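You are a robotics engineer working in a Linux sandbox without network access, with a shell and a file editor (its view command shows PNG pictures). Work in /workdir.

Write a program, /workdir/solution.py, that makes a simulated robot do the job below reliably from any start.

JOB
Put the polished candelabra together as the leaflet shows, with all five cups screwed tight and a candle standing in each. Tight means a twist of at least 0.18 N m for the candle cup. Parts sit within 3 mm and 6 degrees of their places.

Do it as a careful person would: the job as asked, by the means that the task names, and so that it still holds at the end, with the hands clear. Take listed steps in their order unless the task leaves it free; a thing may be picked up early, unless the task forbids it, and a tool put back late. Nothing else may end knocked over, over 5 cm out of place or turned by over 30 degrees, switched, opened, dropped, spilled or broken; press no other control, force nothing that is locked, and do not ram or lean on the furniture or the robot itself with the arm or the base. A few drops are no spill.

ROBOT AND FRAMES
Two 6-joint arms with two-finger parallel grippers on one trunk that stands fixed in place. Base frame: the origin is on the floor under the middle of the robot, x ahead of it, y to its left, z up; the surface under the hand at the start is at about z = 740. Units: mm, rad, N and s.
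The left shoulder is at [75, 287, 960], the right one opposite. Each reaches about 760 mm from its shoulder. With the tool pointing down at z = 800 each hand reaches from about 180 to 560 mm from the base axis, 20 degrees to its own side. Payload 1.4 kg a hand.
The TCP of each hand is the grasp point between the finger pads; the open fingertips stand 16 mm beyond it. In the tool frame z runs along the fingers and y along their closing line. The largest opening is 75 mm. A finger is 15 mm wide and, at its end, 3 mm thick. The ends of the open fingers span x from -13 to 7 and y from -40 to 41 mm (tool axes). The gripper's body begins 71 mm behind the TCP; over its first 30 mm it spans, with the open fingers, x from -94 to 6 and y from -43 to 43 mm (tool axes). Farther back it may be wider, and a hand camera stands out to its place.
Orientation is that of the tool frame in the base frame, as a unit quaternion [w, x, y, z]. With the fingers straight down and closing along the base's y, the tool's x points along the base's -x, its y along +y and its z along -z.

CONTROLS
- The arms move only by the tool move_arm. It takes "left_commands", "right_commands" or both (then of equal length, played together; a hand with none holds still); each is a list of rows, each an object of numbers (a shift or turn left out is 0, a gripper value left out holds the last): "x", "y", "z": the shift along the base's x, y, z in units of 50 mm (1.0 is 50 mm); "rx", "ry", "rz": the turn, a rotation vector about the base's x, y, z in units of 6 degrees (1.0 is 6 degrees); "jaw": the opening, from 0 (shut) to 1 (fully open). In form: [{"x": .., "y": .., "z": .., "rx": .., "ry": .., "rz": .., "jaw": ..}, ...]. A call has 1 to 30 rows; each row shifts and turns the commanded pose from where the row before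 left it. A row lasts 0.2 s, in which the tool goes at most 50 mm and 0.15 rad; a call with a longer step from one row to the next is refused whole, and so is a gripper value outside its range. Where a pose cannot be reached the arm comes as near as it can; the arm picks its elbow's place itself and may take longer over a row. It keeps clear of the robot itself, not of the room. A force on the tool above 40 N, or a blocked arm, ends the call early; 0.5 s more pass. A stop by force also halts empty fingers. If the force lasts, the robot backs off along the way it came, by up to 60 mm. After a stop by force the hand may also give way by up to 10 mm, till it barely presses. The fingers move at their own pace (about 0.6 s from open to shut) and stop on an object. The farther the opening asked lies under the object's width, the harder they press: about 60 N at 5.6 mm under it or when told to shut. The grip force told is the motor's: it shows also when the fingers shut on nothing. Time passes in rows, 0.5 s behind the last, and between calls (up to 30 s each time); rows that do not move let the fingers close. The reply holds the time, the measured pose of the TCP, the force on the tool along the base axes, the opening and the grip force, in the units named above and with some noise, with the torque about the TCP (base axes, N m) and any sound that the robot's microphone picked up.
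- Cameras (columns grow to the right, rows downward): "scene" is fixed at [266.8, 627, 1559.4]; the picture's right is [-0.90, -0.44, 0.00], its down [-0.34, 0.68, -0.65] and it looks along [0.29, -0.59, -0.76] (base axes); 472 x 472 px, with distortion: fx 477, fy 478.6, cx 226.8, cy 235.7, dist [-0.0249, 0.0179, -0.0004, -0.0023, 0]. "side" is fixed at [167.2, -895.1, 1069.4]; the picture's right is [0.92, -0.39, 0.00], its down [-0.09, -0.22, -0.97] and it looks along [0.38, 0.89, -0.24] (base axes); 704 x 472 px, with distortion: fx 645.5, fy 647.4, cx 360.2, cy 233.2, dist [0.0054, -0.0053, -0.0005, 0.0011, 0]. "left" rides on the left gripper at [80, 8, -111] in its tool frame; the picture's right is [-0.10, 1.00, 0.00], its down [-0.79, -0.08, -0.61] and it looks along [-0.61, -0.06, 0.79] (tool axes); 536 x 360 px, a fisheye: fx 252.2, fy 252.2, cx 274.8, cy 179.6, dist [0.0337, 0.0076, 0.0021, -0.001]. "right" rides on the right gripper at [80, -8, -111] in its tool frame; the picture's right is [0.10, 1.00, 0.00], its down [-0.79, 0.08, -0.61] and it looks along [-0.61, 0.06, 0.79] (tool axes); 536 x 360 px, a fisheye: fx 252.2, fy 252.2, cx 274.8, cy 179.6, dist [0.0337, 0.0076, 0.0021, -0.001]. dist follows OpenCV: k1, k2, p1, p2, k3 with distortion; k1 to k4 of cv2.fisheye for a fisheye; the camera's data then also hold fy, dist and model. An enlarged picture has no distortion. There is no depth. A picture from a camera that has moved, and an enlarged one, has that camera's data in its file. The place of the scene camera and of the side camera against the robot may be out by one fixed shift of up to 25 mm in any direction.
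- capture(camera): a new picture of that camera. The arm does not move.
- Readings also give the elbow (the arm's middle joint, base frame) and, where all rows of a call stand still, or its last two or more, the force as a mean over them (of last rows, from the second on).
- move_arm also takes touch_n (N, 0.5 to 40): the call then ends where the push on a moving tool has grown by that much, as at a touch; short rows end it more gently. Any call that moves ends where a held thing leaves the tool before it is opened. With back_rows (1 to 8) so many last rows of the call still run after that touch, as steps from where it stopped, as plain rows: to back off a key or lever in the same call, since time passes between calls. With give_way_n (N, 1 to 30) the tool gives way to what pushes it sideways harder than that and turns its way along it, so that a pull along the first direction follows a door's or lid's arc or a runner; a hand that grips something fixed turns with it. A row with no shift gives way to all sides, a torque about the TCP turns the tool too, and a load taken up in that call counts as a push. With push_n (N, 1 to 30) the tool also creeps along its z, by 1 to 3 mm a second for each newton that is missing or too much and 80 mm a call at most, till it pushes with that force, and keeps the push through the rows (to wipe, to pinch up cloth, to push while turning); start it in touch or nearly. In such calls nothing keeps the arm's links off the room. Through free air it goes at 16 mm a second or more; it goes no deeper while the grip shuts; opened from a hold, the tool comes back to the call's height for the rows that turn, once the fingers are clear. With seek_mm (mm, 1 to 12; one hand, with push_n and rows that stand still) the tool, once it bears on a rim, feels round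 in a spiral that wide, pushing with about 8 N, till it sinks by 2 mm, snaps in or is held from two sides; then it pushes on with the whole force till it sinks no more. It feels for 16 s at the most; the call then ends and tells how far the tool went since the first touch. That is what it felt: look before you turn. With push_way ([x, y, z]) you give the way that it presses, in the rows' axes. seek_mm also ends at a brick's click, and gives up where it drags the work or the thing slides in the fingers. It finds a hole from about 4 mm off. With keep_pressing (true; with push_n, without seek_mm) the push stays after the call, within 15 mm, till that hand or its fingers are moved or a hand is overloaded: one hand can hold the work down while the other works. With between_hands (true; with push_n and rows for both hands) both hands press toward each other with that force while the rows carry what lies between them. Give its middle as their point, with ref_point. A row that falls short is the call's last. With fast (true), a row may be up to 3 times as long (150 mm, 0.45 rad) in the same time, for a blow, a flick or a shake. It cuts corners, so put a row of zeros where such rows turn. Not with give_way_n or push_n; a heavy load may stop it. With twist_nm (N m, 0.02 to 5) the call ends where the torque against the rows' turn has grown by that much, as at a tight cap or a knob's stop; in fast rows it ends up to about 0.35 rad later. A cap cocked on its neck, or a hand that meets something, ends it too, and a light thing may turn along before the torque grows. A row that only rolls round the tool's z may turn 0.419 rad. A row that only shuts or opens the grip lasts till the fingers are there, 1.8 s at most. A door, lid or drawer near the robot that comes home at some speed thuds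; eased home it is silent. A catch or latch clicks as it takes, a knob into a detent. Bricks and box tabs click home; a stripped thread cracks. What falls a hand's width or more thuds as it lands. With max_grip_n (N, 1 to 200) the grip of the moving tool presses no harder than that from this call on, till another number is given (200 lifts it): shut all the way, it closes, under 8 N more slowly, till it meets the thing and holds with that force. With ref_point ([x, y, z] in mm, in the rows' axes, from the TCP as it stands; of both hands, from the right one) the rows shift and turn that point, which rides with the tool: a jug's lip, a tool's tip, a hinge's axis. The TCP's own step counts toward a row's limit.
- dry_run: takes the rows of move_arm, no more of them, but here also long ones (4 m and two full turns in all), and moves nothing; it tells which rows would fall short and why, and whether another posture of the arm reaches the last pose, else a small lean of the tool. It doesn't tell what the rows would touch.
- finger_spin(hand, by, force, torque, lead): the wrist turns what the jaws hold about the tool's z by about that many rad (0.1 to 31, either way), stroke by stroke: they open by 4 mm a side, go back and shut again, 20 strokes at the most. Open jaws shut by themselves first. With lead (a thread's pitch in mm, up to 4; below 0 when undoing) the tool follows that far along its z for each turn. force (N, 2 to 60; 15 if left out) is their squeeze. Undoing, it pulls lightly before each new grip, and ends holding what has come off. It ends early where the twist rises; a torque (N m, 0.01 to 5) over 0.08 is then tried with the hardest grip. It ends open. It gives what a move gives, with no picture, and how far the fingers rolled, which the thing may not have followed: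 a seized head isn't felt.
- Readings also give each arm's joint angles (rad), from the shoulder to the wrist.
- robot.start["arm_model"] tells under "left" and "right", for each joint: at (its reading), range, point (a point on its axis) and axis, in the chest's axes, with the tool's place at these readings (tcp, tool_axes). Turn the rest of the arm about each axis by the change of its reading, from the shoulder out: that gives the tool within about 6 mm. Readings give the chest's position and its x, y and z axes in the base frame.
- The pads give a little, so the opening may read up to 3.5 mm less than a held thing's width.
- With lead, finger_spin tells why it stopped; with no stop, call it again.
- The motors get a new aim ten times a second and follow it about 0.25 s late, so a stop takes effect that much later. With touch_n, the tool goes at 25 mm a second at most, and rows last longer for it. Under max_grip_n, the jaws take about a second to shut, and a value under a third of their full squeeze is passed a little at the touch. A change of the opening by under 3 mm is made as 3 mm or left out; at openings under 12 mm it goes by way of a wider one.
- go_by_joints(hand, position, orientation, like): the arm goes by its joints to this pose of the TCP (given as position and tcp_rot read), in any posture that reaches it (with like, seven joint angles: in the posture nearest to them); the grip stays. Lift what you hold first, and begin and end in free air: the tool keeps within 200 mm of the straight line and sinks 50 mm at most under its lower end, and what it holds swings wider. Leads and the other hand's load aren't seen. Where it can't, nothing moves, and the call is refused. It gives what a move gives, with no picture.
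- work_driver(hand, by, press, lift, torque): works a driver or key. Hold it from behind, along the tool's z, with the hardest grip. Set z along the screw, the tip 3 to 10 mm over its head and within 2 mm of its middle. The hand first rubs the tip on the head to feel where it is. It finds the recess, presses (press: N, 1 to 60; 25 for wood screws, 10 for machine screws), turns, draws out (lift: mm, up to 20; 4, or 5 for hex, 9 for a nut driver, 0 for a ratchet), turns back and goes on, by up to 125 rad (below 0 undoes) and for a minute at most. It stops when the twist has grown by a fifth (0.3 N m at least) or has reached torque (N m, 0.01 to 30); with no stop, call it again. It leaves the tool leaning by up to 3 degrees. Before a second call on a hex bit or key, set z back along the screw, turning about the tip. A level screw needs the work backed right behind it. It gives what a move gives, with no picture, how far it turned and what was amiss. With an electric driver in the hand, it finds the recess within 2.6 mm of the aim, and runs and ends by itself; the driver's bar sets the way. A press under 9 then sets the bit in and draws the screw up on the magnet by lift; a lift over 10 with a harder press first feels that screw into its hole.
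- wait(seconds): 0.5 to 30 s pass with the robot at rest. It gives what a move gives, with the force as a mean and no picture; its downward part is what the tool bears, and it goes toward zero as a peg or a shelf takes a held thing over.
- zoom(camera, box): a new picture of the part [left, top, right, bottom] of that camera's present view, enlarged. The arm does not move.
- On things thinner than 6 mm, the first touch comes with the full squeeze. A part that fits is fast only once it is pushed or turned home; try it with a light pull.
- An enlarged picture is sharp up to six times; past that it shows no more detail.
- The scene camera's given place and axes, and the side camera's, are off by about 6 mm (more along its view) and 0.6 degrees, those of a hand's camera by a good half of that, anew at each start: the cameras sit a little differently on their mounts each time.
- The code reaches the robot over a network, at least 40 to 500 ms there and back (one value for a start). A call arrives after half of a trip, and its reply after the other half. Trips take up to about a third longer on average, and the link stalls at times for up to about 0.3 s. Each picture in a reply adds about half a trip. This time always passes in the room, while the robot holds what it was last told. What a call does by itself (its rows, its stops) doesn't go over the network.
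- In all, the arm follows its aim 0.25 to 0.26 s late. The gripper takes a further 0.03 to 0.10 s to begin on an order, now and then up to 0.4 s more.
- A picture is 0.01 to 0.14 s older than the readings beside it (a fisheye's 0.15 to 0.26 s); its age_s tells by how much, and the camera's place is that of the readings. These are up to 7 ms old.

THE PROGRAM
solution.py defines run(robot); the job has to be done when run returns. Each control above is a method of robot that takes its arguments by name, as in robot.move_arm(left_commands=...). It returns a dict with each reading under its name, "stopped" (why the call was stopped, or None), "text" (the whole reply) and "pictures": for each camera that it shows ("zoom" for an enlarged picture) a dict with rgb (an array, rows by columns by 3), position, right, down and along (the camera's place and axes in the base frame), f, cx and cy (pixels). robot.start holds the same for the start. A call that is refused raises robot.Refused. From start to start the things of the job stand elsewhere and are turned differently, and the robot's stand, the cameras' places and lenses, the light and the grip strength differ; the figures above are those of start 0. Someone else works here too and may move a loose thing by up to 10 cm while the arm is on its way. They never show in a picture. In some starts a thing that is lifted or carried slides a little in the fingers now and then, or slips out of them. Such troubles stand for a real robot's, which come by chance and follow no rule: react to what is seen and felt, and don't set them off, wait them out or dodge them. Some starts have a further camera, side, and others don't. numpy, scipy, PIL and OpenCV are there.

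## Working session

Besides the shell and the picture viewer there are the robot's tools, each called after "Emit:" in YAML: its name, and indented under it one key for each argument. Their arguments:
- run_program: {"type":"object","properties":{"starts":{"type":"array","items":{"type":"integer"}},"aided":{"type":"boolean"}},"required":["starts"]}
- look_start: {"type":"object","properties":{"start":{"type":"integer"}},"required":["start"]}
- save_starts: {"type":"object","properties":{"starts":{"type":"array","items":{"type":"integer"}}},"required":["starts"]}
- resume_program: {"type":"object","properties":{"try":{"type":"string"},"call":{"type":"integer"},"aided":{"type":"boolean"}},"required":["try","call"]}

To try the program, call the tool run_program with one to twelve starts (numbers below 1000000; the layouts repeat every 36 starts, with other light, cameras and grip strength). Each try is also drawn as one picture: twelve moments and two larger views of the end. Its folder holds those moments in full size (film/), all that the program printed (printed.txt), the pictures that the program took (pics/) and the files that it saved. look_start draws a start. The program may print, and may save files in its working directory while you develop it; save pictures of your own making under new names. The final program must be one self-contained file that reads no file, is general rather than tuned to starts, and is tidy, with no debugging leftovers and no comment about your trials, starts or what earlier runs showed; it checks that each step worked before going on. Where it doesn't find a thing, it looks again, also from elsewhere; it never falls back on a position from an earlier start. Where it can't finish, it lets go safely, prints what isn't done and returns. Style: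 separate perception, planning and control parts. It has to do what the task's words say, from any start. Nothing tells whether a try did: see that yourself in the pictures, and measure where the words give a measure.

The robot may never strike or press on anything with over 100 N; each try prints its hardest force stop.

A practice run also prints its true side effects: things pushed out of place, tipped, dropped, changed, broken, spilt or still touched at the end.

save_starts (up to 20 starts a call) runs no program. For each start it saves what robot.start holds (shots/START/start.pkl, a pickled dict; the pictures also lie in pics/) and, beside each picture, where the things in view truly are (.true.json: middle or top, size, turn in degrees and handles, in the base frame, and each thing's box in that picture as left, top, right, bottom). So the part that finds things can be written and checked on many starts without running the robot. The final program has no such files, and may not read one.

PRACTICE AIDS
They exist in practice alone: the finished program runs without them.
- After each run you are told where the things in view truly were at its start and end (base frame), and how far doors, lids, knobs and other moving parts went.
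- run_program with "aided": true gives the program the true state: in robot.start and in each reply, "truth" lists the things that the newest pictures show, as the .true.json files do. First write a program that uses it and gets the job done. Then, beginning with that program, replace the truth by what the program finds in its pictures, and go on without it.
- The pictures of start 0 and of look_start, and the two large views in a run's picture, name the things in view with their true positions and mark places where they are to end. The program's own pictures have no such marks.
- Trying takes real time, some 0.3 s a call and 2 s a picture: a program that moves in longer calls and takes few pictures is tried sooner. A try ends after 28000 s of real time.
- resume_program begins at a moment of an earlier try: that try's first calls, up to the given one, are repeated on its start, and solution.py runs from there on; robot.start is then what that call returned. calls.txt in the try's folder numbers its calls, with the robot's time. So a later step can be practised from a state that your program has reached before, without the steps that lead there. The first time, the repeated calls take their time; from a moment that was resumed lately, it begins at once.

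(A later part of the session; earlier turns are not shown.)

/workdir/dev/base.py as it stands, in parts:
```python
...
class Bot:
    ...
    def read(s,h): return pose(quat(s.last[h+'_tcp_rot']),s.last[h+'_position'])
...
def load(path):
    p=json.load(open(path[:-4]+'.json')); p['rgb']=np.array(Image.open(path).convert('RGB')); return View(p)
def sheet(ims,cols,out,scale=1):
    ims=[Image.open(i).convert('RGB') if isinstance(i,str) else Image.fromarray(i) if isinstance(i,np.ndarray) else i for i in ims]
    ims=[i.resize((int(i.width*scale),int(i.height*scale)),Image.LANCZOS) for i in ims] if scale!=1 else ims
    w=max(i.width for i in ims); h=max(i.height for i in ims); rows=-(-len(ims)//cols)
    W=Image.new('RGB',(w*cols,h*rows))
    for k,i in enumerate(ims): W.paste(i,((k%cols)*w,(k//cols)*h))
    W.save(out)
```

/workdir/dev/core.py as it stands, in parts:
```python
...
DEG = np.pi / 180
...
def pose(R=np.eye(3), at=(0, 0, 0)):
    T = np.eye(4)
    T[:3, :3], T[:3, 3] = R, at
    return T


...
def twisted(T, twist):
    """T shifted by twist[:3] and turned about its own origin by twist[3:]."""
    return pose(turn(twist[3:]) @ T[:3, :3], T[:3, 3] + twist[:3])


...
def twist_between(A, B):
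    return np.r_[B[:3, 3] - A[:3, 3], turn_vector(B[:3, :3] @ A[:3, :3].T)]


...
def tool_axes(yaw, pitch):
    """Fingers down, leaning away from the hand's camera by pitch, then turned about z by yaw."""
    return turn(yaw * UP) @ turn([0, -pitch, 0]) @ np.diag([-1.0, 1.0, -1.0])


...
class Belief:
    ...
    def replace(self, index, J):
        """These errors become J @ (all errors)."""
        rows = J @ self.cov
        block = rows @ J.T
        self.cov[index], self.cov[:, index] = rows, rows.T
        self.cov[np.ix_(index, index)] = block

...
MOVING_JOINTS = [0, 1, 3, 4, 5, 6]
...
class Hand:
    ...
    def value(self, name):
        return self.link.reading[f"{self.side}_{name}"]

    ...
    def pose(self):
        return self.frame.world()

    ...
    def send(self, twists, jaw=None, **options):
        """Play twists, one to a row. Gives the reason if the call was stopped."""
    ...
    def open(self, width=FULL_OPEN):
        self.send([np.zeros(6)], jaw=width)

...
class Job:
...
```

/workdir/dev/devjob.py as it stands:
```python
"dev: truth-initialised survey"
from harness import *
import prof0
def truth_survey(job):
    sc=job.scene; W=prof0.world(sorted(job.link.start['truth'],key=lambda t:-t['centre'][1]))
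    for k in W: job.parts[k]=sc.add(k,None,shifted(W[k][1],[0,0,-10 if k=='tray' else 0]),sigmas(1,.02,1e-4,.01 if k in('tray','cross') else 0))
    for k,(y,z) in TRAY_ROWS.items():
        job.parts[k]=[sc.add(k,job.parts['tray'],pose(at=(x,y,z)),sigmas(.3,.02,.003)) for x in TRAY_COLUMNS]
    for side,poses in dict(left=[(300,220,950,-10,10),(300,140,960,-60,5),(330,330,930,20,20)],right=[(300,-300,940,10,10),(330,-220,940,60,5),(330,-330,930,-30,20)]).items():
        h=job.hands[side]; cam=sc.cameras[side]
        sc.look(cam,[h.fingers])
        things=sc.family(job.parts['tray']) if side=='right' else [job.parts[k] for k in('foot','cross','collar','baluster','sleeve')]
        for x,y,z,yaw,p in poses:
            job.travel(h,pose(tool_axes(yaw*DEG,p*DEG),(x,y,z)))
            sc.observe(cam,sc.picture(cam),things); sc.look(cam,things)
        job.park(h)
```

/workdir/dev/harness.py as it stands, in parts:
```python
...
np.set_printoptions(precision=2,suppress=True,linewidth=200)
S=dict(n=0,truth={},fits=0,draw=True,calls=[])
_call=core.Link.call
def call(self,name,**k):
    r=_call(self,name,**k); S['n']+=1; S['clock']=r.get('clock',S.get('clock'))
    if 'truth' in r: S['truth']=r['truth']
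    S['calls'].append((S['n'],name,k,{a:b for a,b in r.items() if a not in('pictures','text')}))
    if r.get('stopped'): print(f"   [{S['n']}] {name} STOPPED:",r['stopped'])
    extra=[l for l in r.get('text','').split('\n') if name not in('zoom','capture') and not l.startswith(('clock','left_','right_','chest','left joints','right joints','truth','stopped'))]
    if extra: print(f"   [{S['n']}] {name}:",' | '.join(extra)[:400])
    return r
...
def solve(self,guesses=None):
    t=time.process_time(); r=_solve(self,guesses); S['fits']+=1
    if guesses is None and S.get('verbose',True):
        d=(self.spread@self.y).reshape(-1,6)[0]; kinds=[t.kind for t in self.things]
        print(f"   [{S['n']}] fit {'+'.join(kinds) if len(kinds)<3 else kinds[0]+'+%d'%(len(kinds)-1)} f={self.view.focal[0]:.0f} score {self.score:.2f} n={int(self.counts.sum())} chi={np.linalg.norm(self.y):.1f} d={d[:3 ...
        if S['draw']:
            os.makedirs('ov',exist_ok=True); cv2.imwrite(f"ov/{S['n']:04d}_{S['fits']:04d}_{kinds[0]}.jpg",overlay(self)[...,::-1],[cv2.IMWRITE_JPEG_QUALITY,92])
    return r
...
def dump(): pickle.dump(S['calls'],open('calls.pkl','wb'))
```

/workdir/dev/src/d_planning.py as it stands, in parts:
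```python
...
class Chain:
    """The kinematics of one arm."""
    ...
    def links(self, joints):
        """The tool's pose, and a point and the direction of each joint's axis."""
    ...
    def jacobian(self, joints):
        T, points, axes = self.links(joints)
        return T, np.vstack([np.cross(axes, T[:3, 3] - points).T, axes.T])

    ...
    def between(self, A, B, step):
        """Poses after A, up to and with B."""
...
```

Emit:
run_program:
  starts: [0]
  aided: true

```text
start 0: the program ran to its end; ended at 59 s after 52 calls; force stops 0; side effects: none; picture: runs/006_start0/film.png
truly, at the start (base frame, mm): candelabra foot middle [560.0, 41.0, 816.0], turned -106.0 degrees; brass collar middle [337.0, 119.0, 750.0], turned -128.0 degrees; brass baluster middle [418.0, 253.0, 761.0], turned -80.0 degrees; brass sleeve middle [361.0, 270.0, 757.0], turned -60.0 degrees; brass arm cross middle [573.0, 294.0, 765.0], turned -63.0 degrees; drip pan middle [428.0, -130.0, 762.0], turned -68.0 degrees; red candle middle [498.0, -101.0, 793.0], turned -68.0 degrees; drip pan middle [453.0, -190.0, 762.0], turned -68.0 degrees; red candle middle [522.0, -162.0, 793.0], turned -68.0 degrees; drip pan middle [478.0, -250.0, 762.0], turned -68.0 degrees; red candle middle [547.0, -222.0, 793.0], turned -68.0 degrees; drip pan middle [502.0, -310.0, 762.0], turned -68.0 degrees; red candle middle [572.0, -282.0, 793.0], turned -68.0 degrees; drip pan middle [527.0, -370.0, 762.0], turned -68.0 degrees; red candle middle [597.0, -342.0, 793.0], turned -68.0 degrees; candle cup middle [359.0, -158.0, 768.0], turned -68.0 degrees
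truly, at the end (base frame, mm): candelabra foot middle [276.0, 9.0, 816.0], turned -133.0 degrees; brass collar middle [337.0, 119.0, 750.0], turned -128.0 degrees; brass baluster middle [418.0, 253.0, 761.0], turned -80.0 degrees; brass sleeve middle [361.0, 270.0, 757.0], turned -60.0 degrees; brass arm cross middle [573.0, 294.0, 765.0], turned -63.0 degrees; drip pan middle [428.0, -130.0, 762.0], turned -68.0 degrees; red candle middle [498.0, -101.0, 793.0], turned -68.0 degrees; drip pan middle [453.0, -190.0, 762.0], turned -68.0 degrees; red candle middle [522.0, -162.0, 793.0], turned -68.0 degrees; drip pan middle [478.0, -250.0, 762.0], turned -68.0 degrees; red candle middle [547.0, -222.0, 793.0], turned -68.0 degrees; drip pan middle [502.0, -310.0, 762.0], turned -68.0 degrees; red candle middle [572.0, -282.0, 793.0], turned -68.0 degrees; drip pan middle [527.0, -370.0, 762.0], turned -68.0 degrees; red candle middle [597.0, -342.0, 793.0], turned -68.0 degrees; candle cup middle [359.0, -158.0, 768.0], turned -68.0 degrees
.3s
   [18] fit tray+15 f=192 score 0.71 n=923 chi=1.1 d=[-0.17 -0.03 -0.16] [0.1 0.  0. ]  0.3s
   [20] fit tray+15 f=252 score 0.67 n=1136 chi=2.2 d=[ 0.85 -2.19 -0.16] [-0.2 -0.  -0.3]  0.3s
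   [21] fit tray+15 f=304 score 0.75 n=696 chi=1.8 d=[0.18 0.27 0.15] [ 0.1 -0.  -0. ]  0.3s
== checkpoint survey after call 22 clock 27.4
spot [275.  10. 740.] dict_values([(np.float64(0.8369100306100425), (np.float64(0.6108652381980153), np.float64(-0.5659943304394547), np.float64(-1.020431587709458))), (np.float64(0.8369100306100425), (np.float64(0.6108652381980153), np.float64(0.5101073986465927), np.float64(0.8768447207411963)))])
   [24] fit foot f=649 score 0.81 n=464 chi=2.3 d=[1.46 2.42 5.28] [-0.1 -0.1 -0.1]  0.0s
   [28] fit foot f=424 score 0.75 n=503 chi=4.9 d=[0.83 1.97 0.22] [ 0.1 -0.1 -0.1]  0.0s
settle 1.1553843708356253
width 7.5 60.3 in hand [57.8   0.31 97.  ]
   [36] fit foot f=410 score 0.76 n=450 chi=4.2 d=[ 1.19 -0.86  1.17] [-0.5 -0.7  0. ]  0.0s
in hand [55.99 -0.01 96.82] axis [-0.  0.  1.] width 7.8
force clock: 43.8
left_position: [552.2, 48.7, 853.0]
left_tcp_rot: [0.278, 0.283, 0.914, -0.082]
left_wrist_force: [-0.3, 0.9, -7.3]
left_mean force: [-0.43, 0.29, -7.9]
left_torque: [-0.08, -0.28, -0.03]
left_width: 7.8
left_grip_force: 60.7
left_joint angles: [0.461, 0.817, 0.0, 1.25, 0.492, 1.499, -0.119]
left_elbow: [249.7, 206.3, 1141.0]
right_position: [251.8, -427.3, 949.4]
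right_tcp_rot: [0.032, 0.027, 0.999, 0.001]
right_wrist_force: [-0.1, 0.7, 0.5]
right_mean force: [-0.65, 0.9, -0.19]
right_torque: [-0.01, -0.05, -0.03]
right_width: 75.0
right_grip_force: 0.0
right_joint angles: [-0.524, -0.058, 0.0, 1.993, 1.148, 1.538, -0.469]
right_elbow: [64.1, -302.0, 1224.0]
chest position: [0.1, 0.2, 959.8]
chest axes: [[1.0, 0.0, -0.0001], [0.0, 1.0, 0.0], [0.0001, 0.0, 1.0]]
   [39] fit foot f=414 score 0.34 n=453 chi=2.2 d=[ 0.22 -0.31 -0.12] [0.  0.1 0. ]  0.0s
[275.63   9.39 744.15] [3.3, -2.5, -5.3] [0.36, 0.23, -0.01]
[275.88   8.84 744.18] [2.0, -2.0, -4.3] [0.38, 0.25, -0.03]
[276.53   7.79 743.44] [-0.6, 1.8, -3.2] [0.31, 0.27, -0.04]
[276.66   6.24 742.91] [1.2, 1.0, -1.1] [0.31, 0.33, -0.03]
[277.4    5.62 742.43] [0.5, 0.9, 2.7] [0.02, 0.14, -0.07]
[277.39   5.53 741.93] [-2.4, 5.6, 10.8] [0.01, 0.19, -0.02]
[277.19   5.45 741.85] [-1.7, 5.6, 11.3] [0.1, 0.21, -0.05]
[277.67   4.8  741.4 ] [-5.4, 9.0, 14.7] [0.02, 0.08, -0.06]
== checkpoint foot after call 52 clock 58.7
[277.67   4.8  740.  ] [([276.0, 9.0, 816.0], -133.0, 0)]
```

```bash
cd /workdir && cat > dev/ov.py <<'EOF'
import sys,glob; sys.path.insert(0,'/workdir/dev')
from base import sheet
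from PIL import Image,ImageDraw
run=glob.glob(f'/workdir/runs/{sys.argv[1]}*')[0]; a,b=int(sys.argv[2]),int(sys.argv[3]); sc=float(sys.argv[4]) if len(sys.argv)>4 else 0.7
fs=[f for f in sorted(glob.glob(run+'/ov/*.jpg')) if a<=int(f.split('/')[-1][:4])<=b]
ims=[]
for f in fs[:24]:
    i=Image.open(f); i=i.resize((int(i.width*sc),int(i.height*sc)),Image.LANCZOS); ImageDraw.Draw(i).text((3,3),f.split('/')[-1][:-4],fill=(255,255,0)); ims.append(i)
sheet(ims,min(len(ims),int(1550//ims[0].width)),'/tmp/ov.png')
EOF
python3 dev/ov.py 006 24 52 0.7; head -16 runs/006_start0/printed.txt
```

```text
   [1] fit fingers f=331 score 0.94 n=148 chi=1.6 d=[ 0.03 -2.35 -3.4 ] [-0.5 -0.1  0.1]  0.0s
   [3] fit foot+4 f=252 score 0.55 n=288 chi=1.4 d=[-11.23  -8.9   -8.65] [ 0.3  1.1 -2.4] [0.6  0.38 0.66 0.7  0.67] 0.1s
   [4] fit foot+4 f=550 score 0.68 n=538 chi=3.2 d=[1.38 0.98 1.26] [-0.3  0.1  0.3] [0.81 0.55 0.78 0.7  0.69] 0.1s
   [6] fit foot+4 f=252 score 0.58 n=346 chi=2.1 d=[-0.33 -1.8   0.52] [ 0.1 -0.2 -0.2] [0.61 0.5  0.69 0.72 0.  ] 0.1s
   [7] fit foot+4 f=201 score 0.64 n=328 chi=2.4 d=[0.15 0.26 0.39] [ 0.1 -0.1  0. ] [0.69 0.57 0.67 0.77 0.74] 0.1s
   [9] fit foot+4 f=252 score 0.58 n=451 chi=1.7 d=[ 2.51  1.43 -0.81] [0.1 0.1 0.2] [0.59 0.47 0.71 0.69 0.65] 0.1s
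   [10] fit foot+4 f=350 score 0.66 n=554 chi=2.0 d=[0.34 0.47 0.39] [-0.   0.1  0.1] [0.71 0.56 0.75 0.68 0.7 ] 0.1s
   [12] fit fingers f=331 score 0.85 n=156 chi=1.6 d=[-5.32 -0.17 -0.96] [0.2 0.1 0. ]  0.1s
   [14] fit tray+15 f=252 score 0.65 n=856 chi=1.9 d=[11.58  0.32 10.98] [ 1.9 -2.6 -2.6]  0.3s
   [15] fit tray+15 f=478 score 0.75 n=785 chi=4.5 d=[0.57 0.72 0.95] [ 0.2 -0.1  0.1]  0.4s
   [17] fit tray+15 f=252 score 0.68 n=1093 chi=2.3 d=[-0.4  3.9 -1.8] [0.4 0.  0.2]  0.3s
   [18] fit tray+15 f=192 score 0.71 n=923 chi=1.1 d=[-0.17 -0.03 -0.16] [0.1 0.  0. ]  0.3s
   [20] fit tray+15 f=252 score 0.67 n=1136 chi=2.2 d=[ 0.85 -2.19 -0.16] [-0.2 -0.  -0.3]  0.3s
   [21] fit tray+15 f=304 score 0.75 n=696 chi=1.8 d=[0.18 0.27 0.15] [ 0.1 -0.  -0. ]  0.3s
== checkpoint survey after call 22 clock 27.4
spot [275.  10. 740.] dict_values([(np.float64(0.8369100306100425), (np.float64(0.6108652381980153), np.float64(-0.5659943304394547), np.float64(-1.020431587709458))), (np.float64(0.8369100306100425), (np.float64(0.6108652381980153), np.float64(0.5101073986465927), np.float64(0.8768447207411963)))])
```

View /tmp/ov.png

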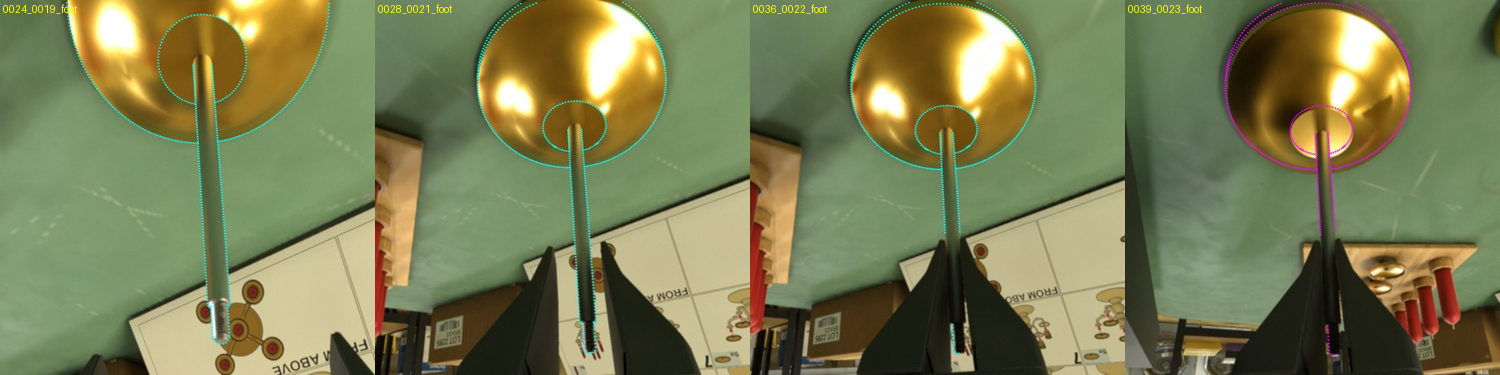

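```bash
cd /workdir && cat > dev/servo.py <<'EOF'
import sys,glob; sys.path.insert(0,'/workdir/dev')
from harness import *
def series(run,side,start):
    calls=pickle.load(open(glob.glob(f'/workdir/runs/{run}*')[0]+'/calls.pkl','rb')); st=pickle.load(open(f'/workdir/shots/{start}/start.pkl','rb'))
    ch=Chain(st,side)
    def rd(r):
        w,x,y,z=r[side+'_tcp_rot']; return pose(Rotation.from_quat([x,y,z,w]).as_matrix(),r[side+'_position']),np.array(r[side+'_joint angles'])[MOVING_JOINTS]
    cmd,q=rd(st); out=[]
    for n,name,k,r in calls:
        rows=k.get(side+'_commands',[])
        for row in rows: cmd=twisted(cmd,np.r_[[row.get(a,0)*50 for a in 'xyz'],[row.get(a,0)*6*DEG for a in('rx','ry','rz')]])
        if side+'_position' not in r: continue
        T,q=rd(r); qm=ch.solve(T,q)[0]; qc=ch.solve(cmd,q)[0]
        out.append((n,name,len(rows),qc,qm,twist_between(T,cmd),r))
    return out
if __name__=='__main__':
    side=sys.argv[2]; prev=None
    for n,name,nr,qc,qm,tw,r in series(sys.argv[1],side,int(sys.argv[3])):
        f=lambda v,w=6,p=1:''.join(f'{x:{w}.{p}f}' for x in v)
        if prev is not None and (nr or np.abs(qm-prev[1]).max()>2e-4): print(f'{n:3d} {name[:4]} {nr:2d} dcmd',f(np.clip((qc-prev[0])*1e3,-99,99),6,0),' dq',f(np.clip((qm-prev[1])*1e3,-99,99),6,0),' err',f((qc-qm)*1e3),' xyz',f(tw[:3]),' F',f(r[side+'_wrist_force']))
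        prev=qc,qm
EOF
python3 dev/servo.py 006 left 0
```

```text
  5 move 10 dcmd     99    99   -99    99   -79   -99  dq     99    99   -99    99   -79   -99  err   -0.4  -2.4   1.9   3.0  -3.9 -10.1  xyz   -0.9   0.5   0.2  F    3.2  -1.2  -0.3
  8 move 16 dcmd    -99   -99    99   -99    99    99  dq    -99   -99    99   -99    99    99  err    1.8  -2.4   4.2  -9.0   6.9   3.6  xyz    1.0   0.6  -0.3  F   -1.4   0.0  -1.2
 11 move  7 dcmd    -99    99   -99    99   -70   -99  dq    -99    99   -99    99   -72   -99  err    1.4   5.3  -3.8   4.8   8.7  -6.3  xyz   -0.6   1.2   0.1  F    0.3  -0.5  -0.7
 13 move  0 dcmd      0     0     0     0     0     0  dq     -0     1    -1    -0    -0     2  err    1.9   4.6  -3.1   4.8   8.7  -7.8  xyz   -0.7   1.1   0.1  F   -1.0   0.1  -0.7
 16 move  0 dcmd     -0    -0    -0     0    -0    -0  dq      1    -1     0    -1     2     1  err    0.8   5.5  -3.6   5.4   6.9  -8.9  xyz   -0.7   1.1  -0.0  F   -0.8  -0.8  -0.6
 19 move  0 dcmd      0     0     0     0     0     0  dq     -0     0    -0     0     0    -2  err    0.8   5.5  -3.6   5.4   6.9  -6.9  xyz   -0.7   1.0  -0.0  F   -0.8  -0.2   0.1
 22 move  0 dcmd      0     0     0     0     0     0  dq      1     2    -1     1     1     1  err    0.2   3.9  -2.3   4.0   6.0  -7.5  xyz   -0.7   1.0  -0.0  F   -0.8  -0.6   0.2
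 23 move 19 dcmd     99    99   -99   -99   -62    99  dq     99    99   -99   -99   -58    99  err    2.3   0.8   2.4  -0.9   1.9  -7.1  xyz   -0.6  -0.4  -1.2  F   -8.3   4.1  -1.2
 25 move  1 dcmd     -6    -8     0     1    -8    -6  dq     -4    -3    -3     4    -1    -8  err    0.7  -4.6   5.4  -4.3  -5.0  -4.9  xyz   -0.5  -0.9   1.0  F   -1.1   0.0  -2.2
 26 move  1 dcmd     -0     0    -0     0    -0     0  dq     -1    -3    -1     0    -7    -2  err    1.8  -1.8   5.9  -4.4   1.7  -3.3  xyz   -0.5  -0.4  -0.7  F    1.6  -0.6   0.1
 27 move  7 dcmd      1    43    99   -99     0     5  dq      3    40    99   -99     3     2  err   -0.2   0.8   7.8 -14.2  -1.1  -0.8  xyz    0.8  -0.4  -1.7  F   -0.7  -0.2   1.3
 29 move  1 dcmd     -5     6    11   -22    -5    -4  dq     -7     3    14   -22    -6    -1  err    1.4   4.4   4.8 -14.5   0.3  -2.9  xyz    1.0  -1.1  -2.5  F   -0.1  -1.0   0.9
 30 move  1 dcmd      2     3    -3    -0     1    -2  dq      2     6    -3    -0     2    -0  err    1.1   1.7   4.7 -14.4  -0.6  -4.7  xyz    1.3  -1.2  -1.1  F   -4.0   2.0   0.5
 31 move  1 dcmd     -0    -3    -0     0    -1    -2  dq     -1     0     5   -10    -2    -6  err    2.2  -1.1  -0.8  -4.6   0.2  -0.5  xyz    0.7  -1.6   1.3  F    4.4  -3.4  -0.7
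 32 move  1 dcmd      1    -3    -5    10     1     4  dq      1    -2    -1    -1    -0     2  err    1.9  -2.1  -5.0   6.5   1.4   1.9  xyz   -0.2  -0.9   2.2  F    0.8  -0.1  -1.3
 33 move  1 dcmd     -0    -1    -4    11     1     2  dq     -1    -2    -9    13    -0     1  err    2.6  -0.9  -0.1   4.5   2.9   3.3  xyz   -1.3  -0.6   0.0  F    5.3  -1.3  -0.6
 34 move  1 dcmd      0    -0     0     0    -0     0  dq      2     1    -0     2     3     3  err    1.1  -1.6   0.3   2.5  -0.3   0.3  xyz   -0.7  -0.4   0.5  F    6.6  -2.6  -0.1
 35 move  1 dcmd     -0    -9   -17    26    -0    -0  dq     -1    -4    -5    21    -1    -2  err    2.0  -6.8 -11.8   6.8   0.5   2.2  xyz    1.8  -2.1   7.0  F   -1.5   0.5  -8.0
 37 wait  0 dcmd     -0     0    -0     0    -0    -0  dq      1     1    -4     7     2     0  err    1.2  -7.7  -8.2  -0.0  -1.1   2.1  xyz    2.4  -2.2   6.9  F   -0.3   0.9  -7.3
 38 move 12 dcmd     99   -99    99   -99   -13   -15  dq     99   -99    99   -99   -18   -11  err    3.1 -10.0  -5.1 -77.6   4.1  -1.3  xyz   12.5 -16.1  11.7  F    4.1  -3.3 -11.3
 40 move  1 dcmd      8    33    27   -99     9     0  dq     11    32    21   -99    17     1  err   -0.1  -9.1   1.2 -85.9  -4.3  -2.4  xyz   11.5 -15.6  11.9  F    2.4  -2.1  -7.4
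 41 move  1 dcmd     -3    -5     5    -2    -8     1  dq     -5    -2     5    -5    -6    -3  err    1.9 -12.1   1.4 -83.3  -6.5   1.3  xyz   10.3 -16.0  12.6  F    2.0  -2.3  -7.5
 42 move  1 dcmd      2    -3     0     3    -2     3  dq      3    -2     1    -0    -1    -1  err    0.5 -13.5   0.2 -80.2  -7.3   5.4  xyz   10.3 -15.8  13.1  F    4.0  -3.8  -7.8
 43 move  1 dcmd      0     4     3    -7     0     0  dq      2    -1     5    -8     2     0  err   -1.2  -9.1  -1.3 -78.9  -9.4   5.2  xyz   10.4 -15.5  12.0  F    3.3  -2.5  -5.3
 44 move  1 dcmd     -0     4     3    -7    -0    -0  dq     -1    -1     2    -4    -1     1  err   -0.4  -4.9  -0.1 -81.4  -8.4   3.7  xyz   10.2 -15.3  10.5  F    2.0  -2.0  -4.3
 45 move  1 dcmd     -0     4     3    -7    -0    -0  dq      0     2     4   -10     0     2  err   -0.5  -3.3  -0.9 -77.7  -8.6   1.8  xyz    9.8 -14.7   9.8  F   -0.6   1.8  -3.2
 46 move  1 dcmd      0     4     3    -7     0    -0  dq      1     1     4   -11    -1     3  err   -1.1  -0.7  -2.0 -73.7  -7.4  -1.3  xyz    9.8 -13.8   8.9  F    1.2   1.0  -1.1
 47 move  1 dcmd     -0     4     3    -7     0     0  dq      0     3     1    -5     0    -1  err   -1.2   0.6   0.3 -75.0  -7.9  -0.3  xyz    9.3 -13.3   7.9  F    0.5   0.9   2.7
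 48 move  1 dcmd      0     4     3    -7     0     0  dq      0     2     1    -2     0     0  err   -1.4   2.9   2.5 -79.6  -8.0  -0.5  xyz    9.3 -13.2   6.9  F   -2.4   5.6  10.8
 49 move  1 dcmd      0     4     3    -7     0     0  dq     -1    -1     2    -2    -2    -0  err   -0.4   7.3   3.9 -84.7  -5.6  -0.2  xyz    9.4 -13.3   5.5  F   -1.7   5.6  11.3
 50 move  1 dcmd     -0     4     3    -7    -0    -0  dq     -1     2     2    -6    -1     1  err    0.7   9.7   4.6 -85.1  -4.5  -1.4  xyz    9.0 -13.0   4.5  F   -5.4   9.0  14.7
 51 move  1 dcmd      0    -0     0     0     0    -0  dq      1     9     0   -74     2     1  err   -0.2   1.1   4.5 -11.2  -6.1  -2.5  xyz   -0.3  -1.0  -0.5  F    0.2   0.7   1.9
 52 move  6 dcmd     -1   -99   -99    99    -1    -1  dq     -3   -99   -99    99    -1    -1  err    1.4  -3.3  -0.8   5.3  -5.7  -2.0  xyz   -1.6  -0.2   0.8  F   -0.7   0.2  -2.6
```

```bash
cd /workdir && cat > /tmp/t9.py <<'EOF'
import sys; sys.path.insert(0,'/workdir/dev')
from servo import *
st=pickle.load(open(f'/workdir/shots/0/start.pkl','rb')); ch=Chain(st,'left')
f=lambda v,w=6,p=1:''.join(f'{x:{w}.{p}f}' for x in v)
for n,name,nr,qc,qm,tw,r in series('006','left',0):
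    if n in (13,16,19,22): continue
    J=ch.jacobian(qm)[1]; tau=J[:3].T@np.array(r['left_wrist_force'])/1000+J[3:].T@np.array(r['left_torque'])
    print(n,'err',f((qc-qm)*1e3),' tau',f(-tau,7,2),' q',f(qm,6,2))
EOF
python3 /tmp/t9.py
```

```text
2 err    1.6   1.3  -1.3  -4.8  -4.1   0.1  tau    0.04   0.20   0.55   0.28  -0.04  -0.04  q   0.31 -0.06  1.99  1.05  1.60  0.14
5 err   -0.4  -2.4   1.9   3.0  -3.9 -10.1  tau    0.28  -0.14   0.73   0.74  -0.16   0.04  q   0.62  0.17  1.72  1.19  1.52 -0.45
8 err    1.8  -2.4   4.2  -9.0   6.9   3.6  tau   -0.01  -0.33  -0.73  -0.36  -0.00   0.06  q  -0.10 -0.11  2.14  0.80  1.64  0.19
11 err    1.4   5.3  -3.8   4.8   8.7  -6.3  tau   -0.07  -0.14  -0.13   0.04   0.12  -0.08  q  -0.47 -0.01  1.97  1.19  1.56 -0.49
23 err    2.3   0.8   2.4  -0.9   1.9  -7.1  tau   -0.12  -1.04  -2.55  -2.13   0.04  -0.03  q   0.47  0.78  1.09  0.68  1.51 -0.11
25 err    0.7  -4.6   5.4  -4.3  -5.0  -4.9  tau   -0.25  -1.17  -0.94  -0.38   0.06  -0.05  q   0.46  0.78  1.08  0.69  1.51 -0.12
26 err    1.8  -1.8   5.9  -4.4   1.7  -3.3  tau    0.13   0.13   0.43   0.39  -0.07   0.01  q   0.46  0.77  1.08  0.69  1.50 -0.12
27 err   -0.2   0.8   7.8 -14.2  -1.1  -0.8  tau   -0.28   0.63   0.28  -0.00   0.11  -0.04  q   0.47  0.81  1.25  0.48  1.50 -0.11
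29 err    1.4   4.4   4.8 -14.5   0.3  -2.9  tau   -0.43   0.48   0.38   0.13   0.09  -0.10  q   0.46  0.82  1.26  0.46  1.50 -0.12
30 err    1.1   1.7   4.7 -14.4  -0.6  -4.7  tau    0.02  -0.30  -1.20  -1.02  -0.01  -0.06  q   0.46  0.82  1.26  0.46  1.50 -0.12
31 err    2.2  -1.1  -0.8  -4.6   0.2  -0.5  tau   -0.54   0.18   1.29   1.09   0.14  -0.04  q   0.46  0.82  1.27  0.45  1.50 -0.12
32 err    1.9  -2.1  -5.0   6.5   1.4   1.9  tau    0.12  -0.59  -0.20   0.06  -0.07   0.07  q   0.46  0.82  1.27  0.45  1.50 -0.12
33 err    2.6  -0.9  -0.1   4.5   2.9   3.3  tau    0.70   0.26   1.33   1.13  -0.23   0.09  q   0.46  0.82  1.26  0.46  1.50 -0.12
34 err    1.1  -1.6   0.3   2.5  -0.3   0.3  tau    0.46   0.47   1.76   1.32  -0.27   0.05  q   0.46  0.82  1.26  0.46  1.50 -0.12
35 err    2.0  -6.8 -11.8   6.8   0.5   2.2  tau   -0.11  -4.11  -2.85  -0.80  -0.01  -0.02  q   0.46  0.82  1.25  0.49  1.50 -0.12
37 err    1.2  -7.7  -8.2  -0.0  -1.1   2.1  tau    0.34  -3.67  -2.39  -0.57  -0.18   0.10  q   0.46  0.82  1.25  0.49  1.50 -0.12
38 err    3.1 -10.0  -5.1 -77.6   4.1  -1.3  tau    0.40  -3.15  -1.54   0.20  -0.27   0.10  q   0.89  0.08  2.28  0.27  1.48 -0.13
40 err   -0.1  -9.1   1.2 -85.9  -4.3  -2.4  tau    0.22  -2.33  -1.28  -0.20  -0.19   0.07  q   0.91  0.12  2.30  0.14  1.50 -0.13
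41 err    1.9 -12.1   1.4 -83.3  -6.5   1.3  tau    0.10  -2.51  -1.49  -0.38  -0.11  -0.02  q   0.90  0.11  2.31  0.14  1.49 -0.13
42 err    0.5 -13.5   0.2 -80.2  -7.3   5.4  tau    0.29  -2.31  -0.64   0.18  -0.22   0.09  q   0.90  0.11  2.31  0.14  1.49 -0.13
43 err   -1.2  -9.1  -1.3 -78.9  -9.4   5.2  tau    0.39  -1.76  -0.55  -0.04  -0.25   0.07  q   0.91  0.11  2.31  0.13  1.49 -0.13
44 err   -0.4  -4.9  -0.1 -81.4  -8.4   3.7  tau    0.11  -1.58  -0.72  -0.24  -0.11   0.04  q   0.91  0.11  2.31  0.13  1.49 -0.13
45 err   -0.5  -3.3  -0.9 -77.7  -8.6   1.8  tau    0.17  -1.67  -2.04  -1.12  -0.08   0.00  q   0.91  0.11  2.32  0.12  1.49 -0.13
46 err   -1.1  -0.7  -2.0 -73.7  -7.4  -1.3  tau    0.52  -0.82  -0.80  -0.57  -0.19   0.02  q   0.91  0.12  2.32  0.10  1.49 -0.13
47 err   -1.2   0.6   0.3 -75.0  -7.9  -0.3  tau    0.26   0.76   0.57   0.08  -0.02   0.03  q   0.91  0.12  2.32  0.10  1.49 -0.13
48 err   -1.4   2.9   2.5 -79.6  -8.0  -0.5  tau    0.49   2.85   0.97  -0.35  -0.04  -0.04  q   0.91  0.12  2.32  0.10  1.49 -0.13
49 err   -0.4   7.3   3.9 -84.7  -5.6  -0.2  tau    0.66   2.98   1.20  -0.29  -0.14   0.03  q   0.90  0.12  2.32  0.10  1.49 -0.13
50 err    0.7   9.7   4.6 -85.1  -4.5  -1.4  tau    0.33   3.72   0.53  -0.90  -0.00   0.01  q   0.90  0.12  2.33  0.09  1.49 -0.13
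51 err   -0.2   1.1   4.5 -11.2  -6.1  -2.5  tau    0.26   0.57   0.39   0.07  -0.13   0.01  q   0.90  0.13  2.33  0.02  1.49 -0.12
52 err    1.4  -3.3  -0.8   5.3  -5.7  -2.0  tau   -0.12  -0.92  -1.07  -0.41  -0.00  -0.03  q   0.90  0.00  2.18  0.29  1.49 -0.13
```

```bash
cd /workdir && python3 - <<'EOF'
p='dev/harness.py'; s=open(p).read()
s=s.replace("S=dict(n=0","import sys\ndef quiet(): sys.stdout=open('log.txt','w',buffering=1)\nS=dict(n=0")
open(p,'w').write(s)
EOF
cat > solution.py <<'EOF'
import sys; sys.path.insert(0,'/workdir/dev')
from devjob import *
def run(robot):
    quiet()
    job=Job(robot); h=job.hands['right']; ch=h.frame.chain; cmd=h.frame.read.copy()
    def play(poses):
        nonlocal cmd
        tw=[]
        for T in poses: tw.append(twist_between(cmd,T)); cmd=T
        h.send(tw)
    T0=pose(tool_axes(0.8,15*DEG),(290,-40,930)); play(ch.between(cmd,T0,15)); q0=ch.solve(T0,h.frame.joints)[0]
    P=lambda d:ch.links(q0+d*1e-3)[0]
    def show(tag,d):
        q=ch.solve(h.frame.read,q0)[0]; print(tag,'cmd',''.join(f'{x:6.1f}' for x in d),' q',''.join(f'{x:6.1f}' for x in (q-q0)*1e3),' xyz',''.join(f'{x:6.1f}' for x in h.frame.read[:3,3]-P(d)[:3,3]),' F',h.value('wrist_force'),h.value('torque'))
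    b=np.array([1,1,1,2,2,2.]); show('arr',0*b)
    for a in (2,4,6,8,10,8,6,4,2,0,-2,-4,-6,-8,-10,-8,-6,-4,-2,0,2,4):
        play([P(a*b)]); show('ramp',a*b)
    for s in (1,1,3): job.link.call('wait',seconds=s); show('wait',4*b)
    rng=np.random.default_rng(0)
    for k in range(6):
        play([P(rng.normal(size=6)*15)]*2)
        amp=np.array([4,9,9,20,16,16.])
        play([P(amp*(-1)**i*(1-i/12)) for i in range(12) for _ in range(1+k//3)]+[P(0*b)]); show('dith',0*b)
    for k in range(4):
        play([P(rng.normal(size=6)*15)]*2); play([P(0*b)]); show('plain',0*b)
    dump()
EOF
```

```text
(no output)
```

Emit:
run_program:
  starts: [0,3]
  aided: true

```text
start 0: the program ran to its end; ended at 63 s after 47 calls; force stops 0; side effects: none; picture: runs/007_start0/film.png
truly, at the start (base frame, mm): candelabra foot middle [560.0, 41.0, 816.0], turned -106.0 degrees; brass collar middle [337.0, 119.0, 750.0], turned -128.0 degrees; brass baluster middle [418.0, 253.0, 761.0], turned -80.0 degrees; brass sleeve middle [361.0, 270.0, 757.0], turned -60.0 degrees; brass arm cross middle [573.0, 294.0, 765.0], turned -63.0 degrees; drip pan middle [428.0, -130.0, 762.0], turned -68.0 degrees; red candle middle [498.0, -101.0, 793.0], turned -68.0 degrees; drip pan middle [453.0, -190.0, 762.0], turned -68.0 degrees; red candle middle [522.0, -162.0, 793.0], turned -68.0 degrees; drip pan middle [478.0, -250.0, 762.0], turned -68.0 degrees; red candle middle [547.0, -222.0, 793.0], turned -68.0 degrees; drip pan middle [502.0, -310.0, 762.0], turned -68.0 degrees; red candle middle [572.0, -282.0, 793.0], turned -68.0 degrees; drip pan middle [527.0, -370.0, 762.0], turned -68.0 degrees; red candle middle [597.0, -342.0, 793.0], turned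 -68.0 degrees; candle cup middle [359.0, -158.0, 768.0], turned -68.0 degrees
truly, at the end (base frame, mm): candelabra foot middle [560.0, 41.0, 816.0], turned -106.0 degrees; brass collar middle [337.0, 119.0, 750.0], turned -128.0 degrees; brass baluster middle [418.0, 253.0, 761.0], turned -80.0 degrees; brass sleeve middle [361.0, 270.0, 757.0], turned -60.0 degrees; brass arm cross middle [573.0, 294.0, 765.0], turned -63.0 degrees; drip pan middle [428.0, -130.0, 762.0], turned -68.0 degrees; red candle middle [498.0, -101.0, 793.0], turned -68.0 degrees; drip pan middle [453.0, -190.0, 762.0], turned -68.0 degrees; red candle middle [522.0, -162.0, 793.0], turned -68.0 degrees; drip pan middle [478.0, -250.0, 762.0], turned -68.0 degrees; red candle middle [547.0, -222.0, 793.0], turned -68.0 degrees; drip pan middle [502.0, -310.0, 762.0], turned -68.0 degrees; red candle middle [572.0, -282.0, 793.0], turned -68.0 degrees; drip pan middle [527.0, -370.0, 762.0], turned -68.0 degrees; red candle middle [597.0, -342.0, 793.0], turned -68.0 degrees; candle cup middle [359.0, -158.0, 768.0], turned -68.0 degrees

start 3: the program ran to its end; ended at 71 s after 46 calls; force stops 0; side effects: none; picture: runs/007_start3/film.png
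truly, at the start (base frame, mm): candelabra foot middle [511.0, 49.0, 816.0], turned -84.0 degrees; brass collar middle [384.0, 51.0, 750.0], turned -106.0 degrees; brass baluster middle [312.0, 179.0, 761.0], turned -58.0 degrees; brass sleeve middle [405.0, 195.0, 757.0], turned -83.0 degrees; brass arm cross middle [585.0, 298.0, 765.0], turned -71.0 degrees; drip pan middle [572.0, -106.0, 762.0], turned -110.0 degrees; red candle middle [643.0, -131.0, 793.0], turned -110.0 degrees; drip pan middle [550.0, -167.0, 762.0], turned -110.0 degrees; red candle middle [621.0, -192.0, 793.0], turned -110.0 degrees; drip pan middle [528.0, -228.0, 762.0], turned -110.0 degrees; red candle middle [599.0, -253.0, 793.0], turned -110.0 degrees; drip pan middle [506.0, -289.0, 762.0], turned -110.0 degrees; red candle middle [576.0, -315.0, 793.0], turned -110.0 degrees; drip pan middle [484.0, -350.0, 762.0], turned -110.0 degrees; red candle middle [554.0, -376.0, 793.0], turned -110.0 degrees; candle cup middle [502.0, -80.0, 768.0], turned -110.0 degrees
truly, at the end (base frame, mm): candelabra foot middle [511.0, 49.0, 816.0], turned -84.0 degrees; brass collar middle [384.0, 51.0, 750.0], turned -106.0 degrees; brass baluster middle [312.0, 179.0, 761.0], turned -58.0 degrees; brass sleeve middle [405.0, 195.0, 757.0], turned -83.0 degrees; brass arm cross middle [585.0, 298.0, 765.0], turned -71.0 degrees; drip pan middle [572.0, -106.0, 762.0], turned -110.0 degrees; red candle middle [643.0, -131.0, 793.0], turned -110.0 degrees; drip pan middle [550.0, -167.0, 762.0], turned -110.0 degrees; red candle middle [621.0, -192.0, 793.0], turned -110.0 degrees; drip pan middle [528.0, -228.0, 762.0], turned -110.0 degrees; red candle middle [599.0, -253.0, 793.0],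 turned -110.0 degrees; drip pan middle [506.0, -289.0, 762.0], turned -110.0 degrees; red candle middle [576.0, -315.0, 793.0], turned -110.0 degrees; drip pan middle [484.0, -350.0, 762.0], turned -110.0 degrees; red candle middle [554.0, -376.0, 793.0], turned -110.0 degrees; candle cup middle [502.0, -80.0, 768.0], turned -110.0 degrees
```

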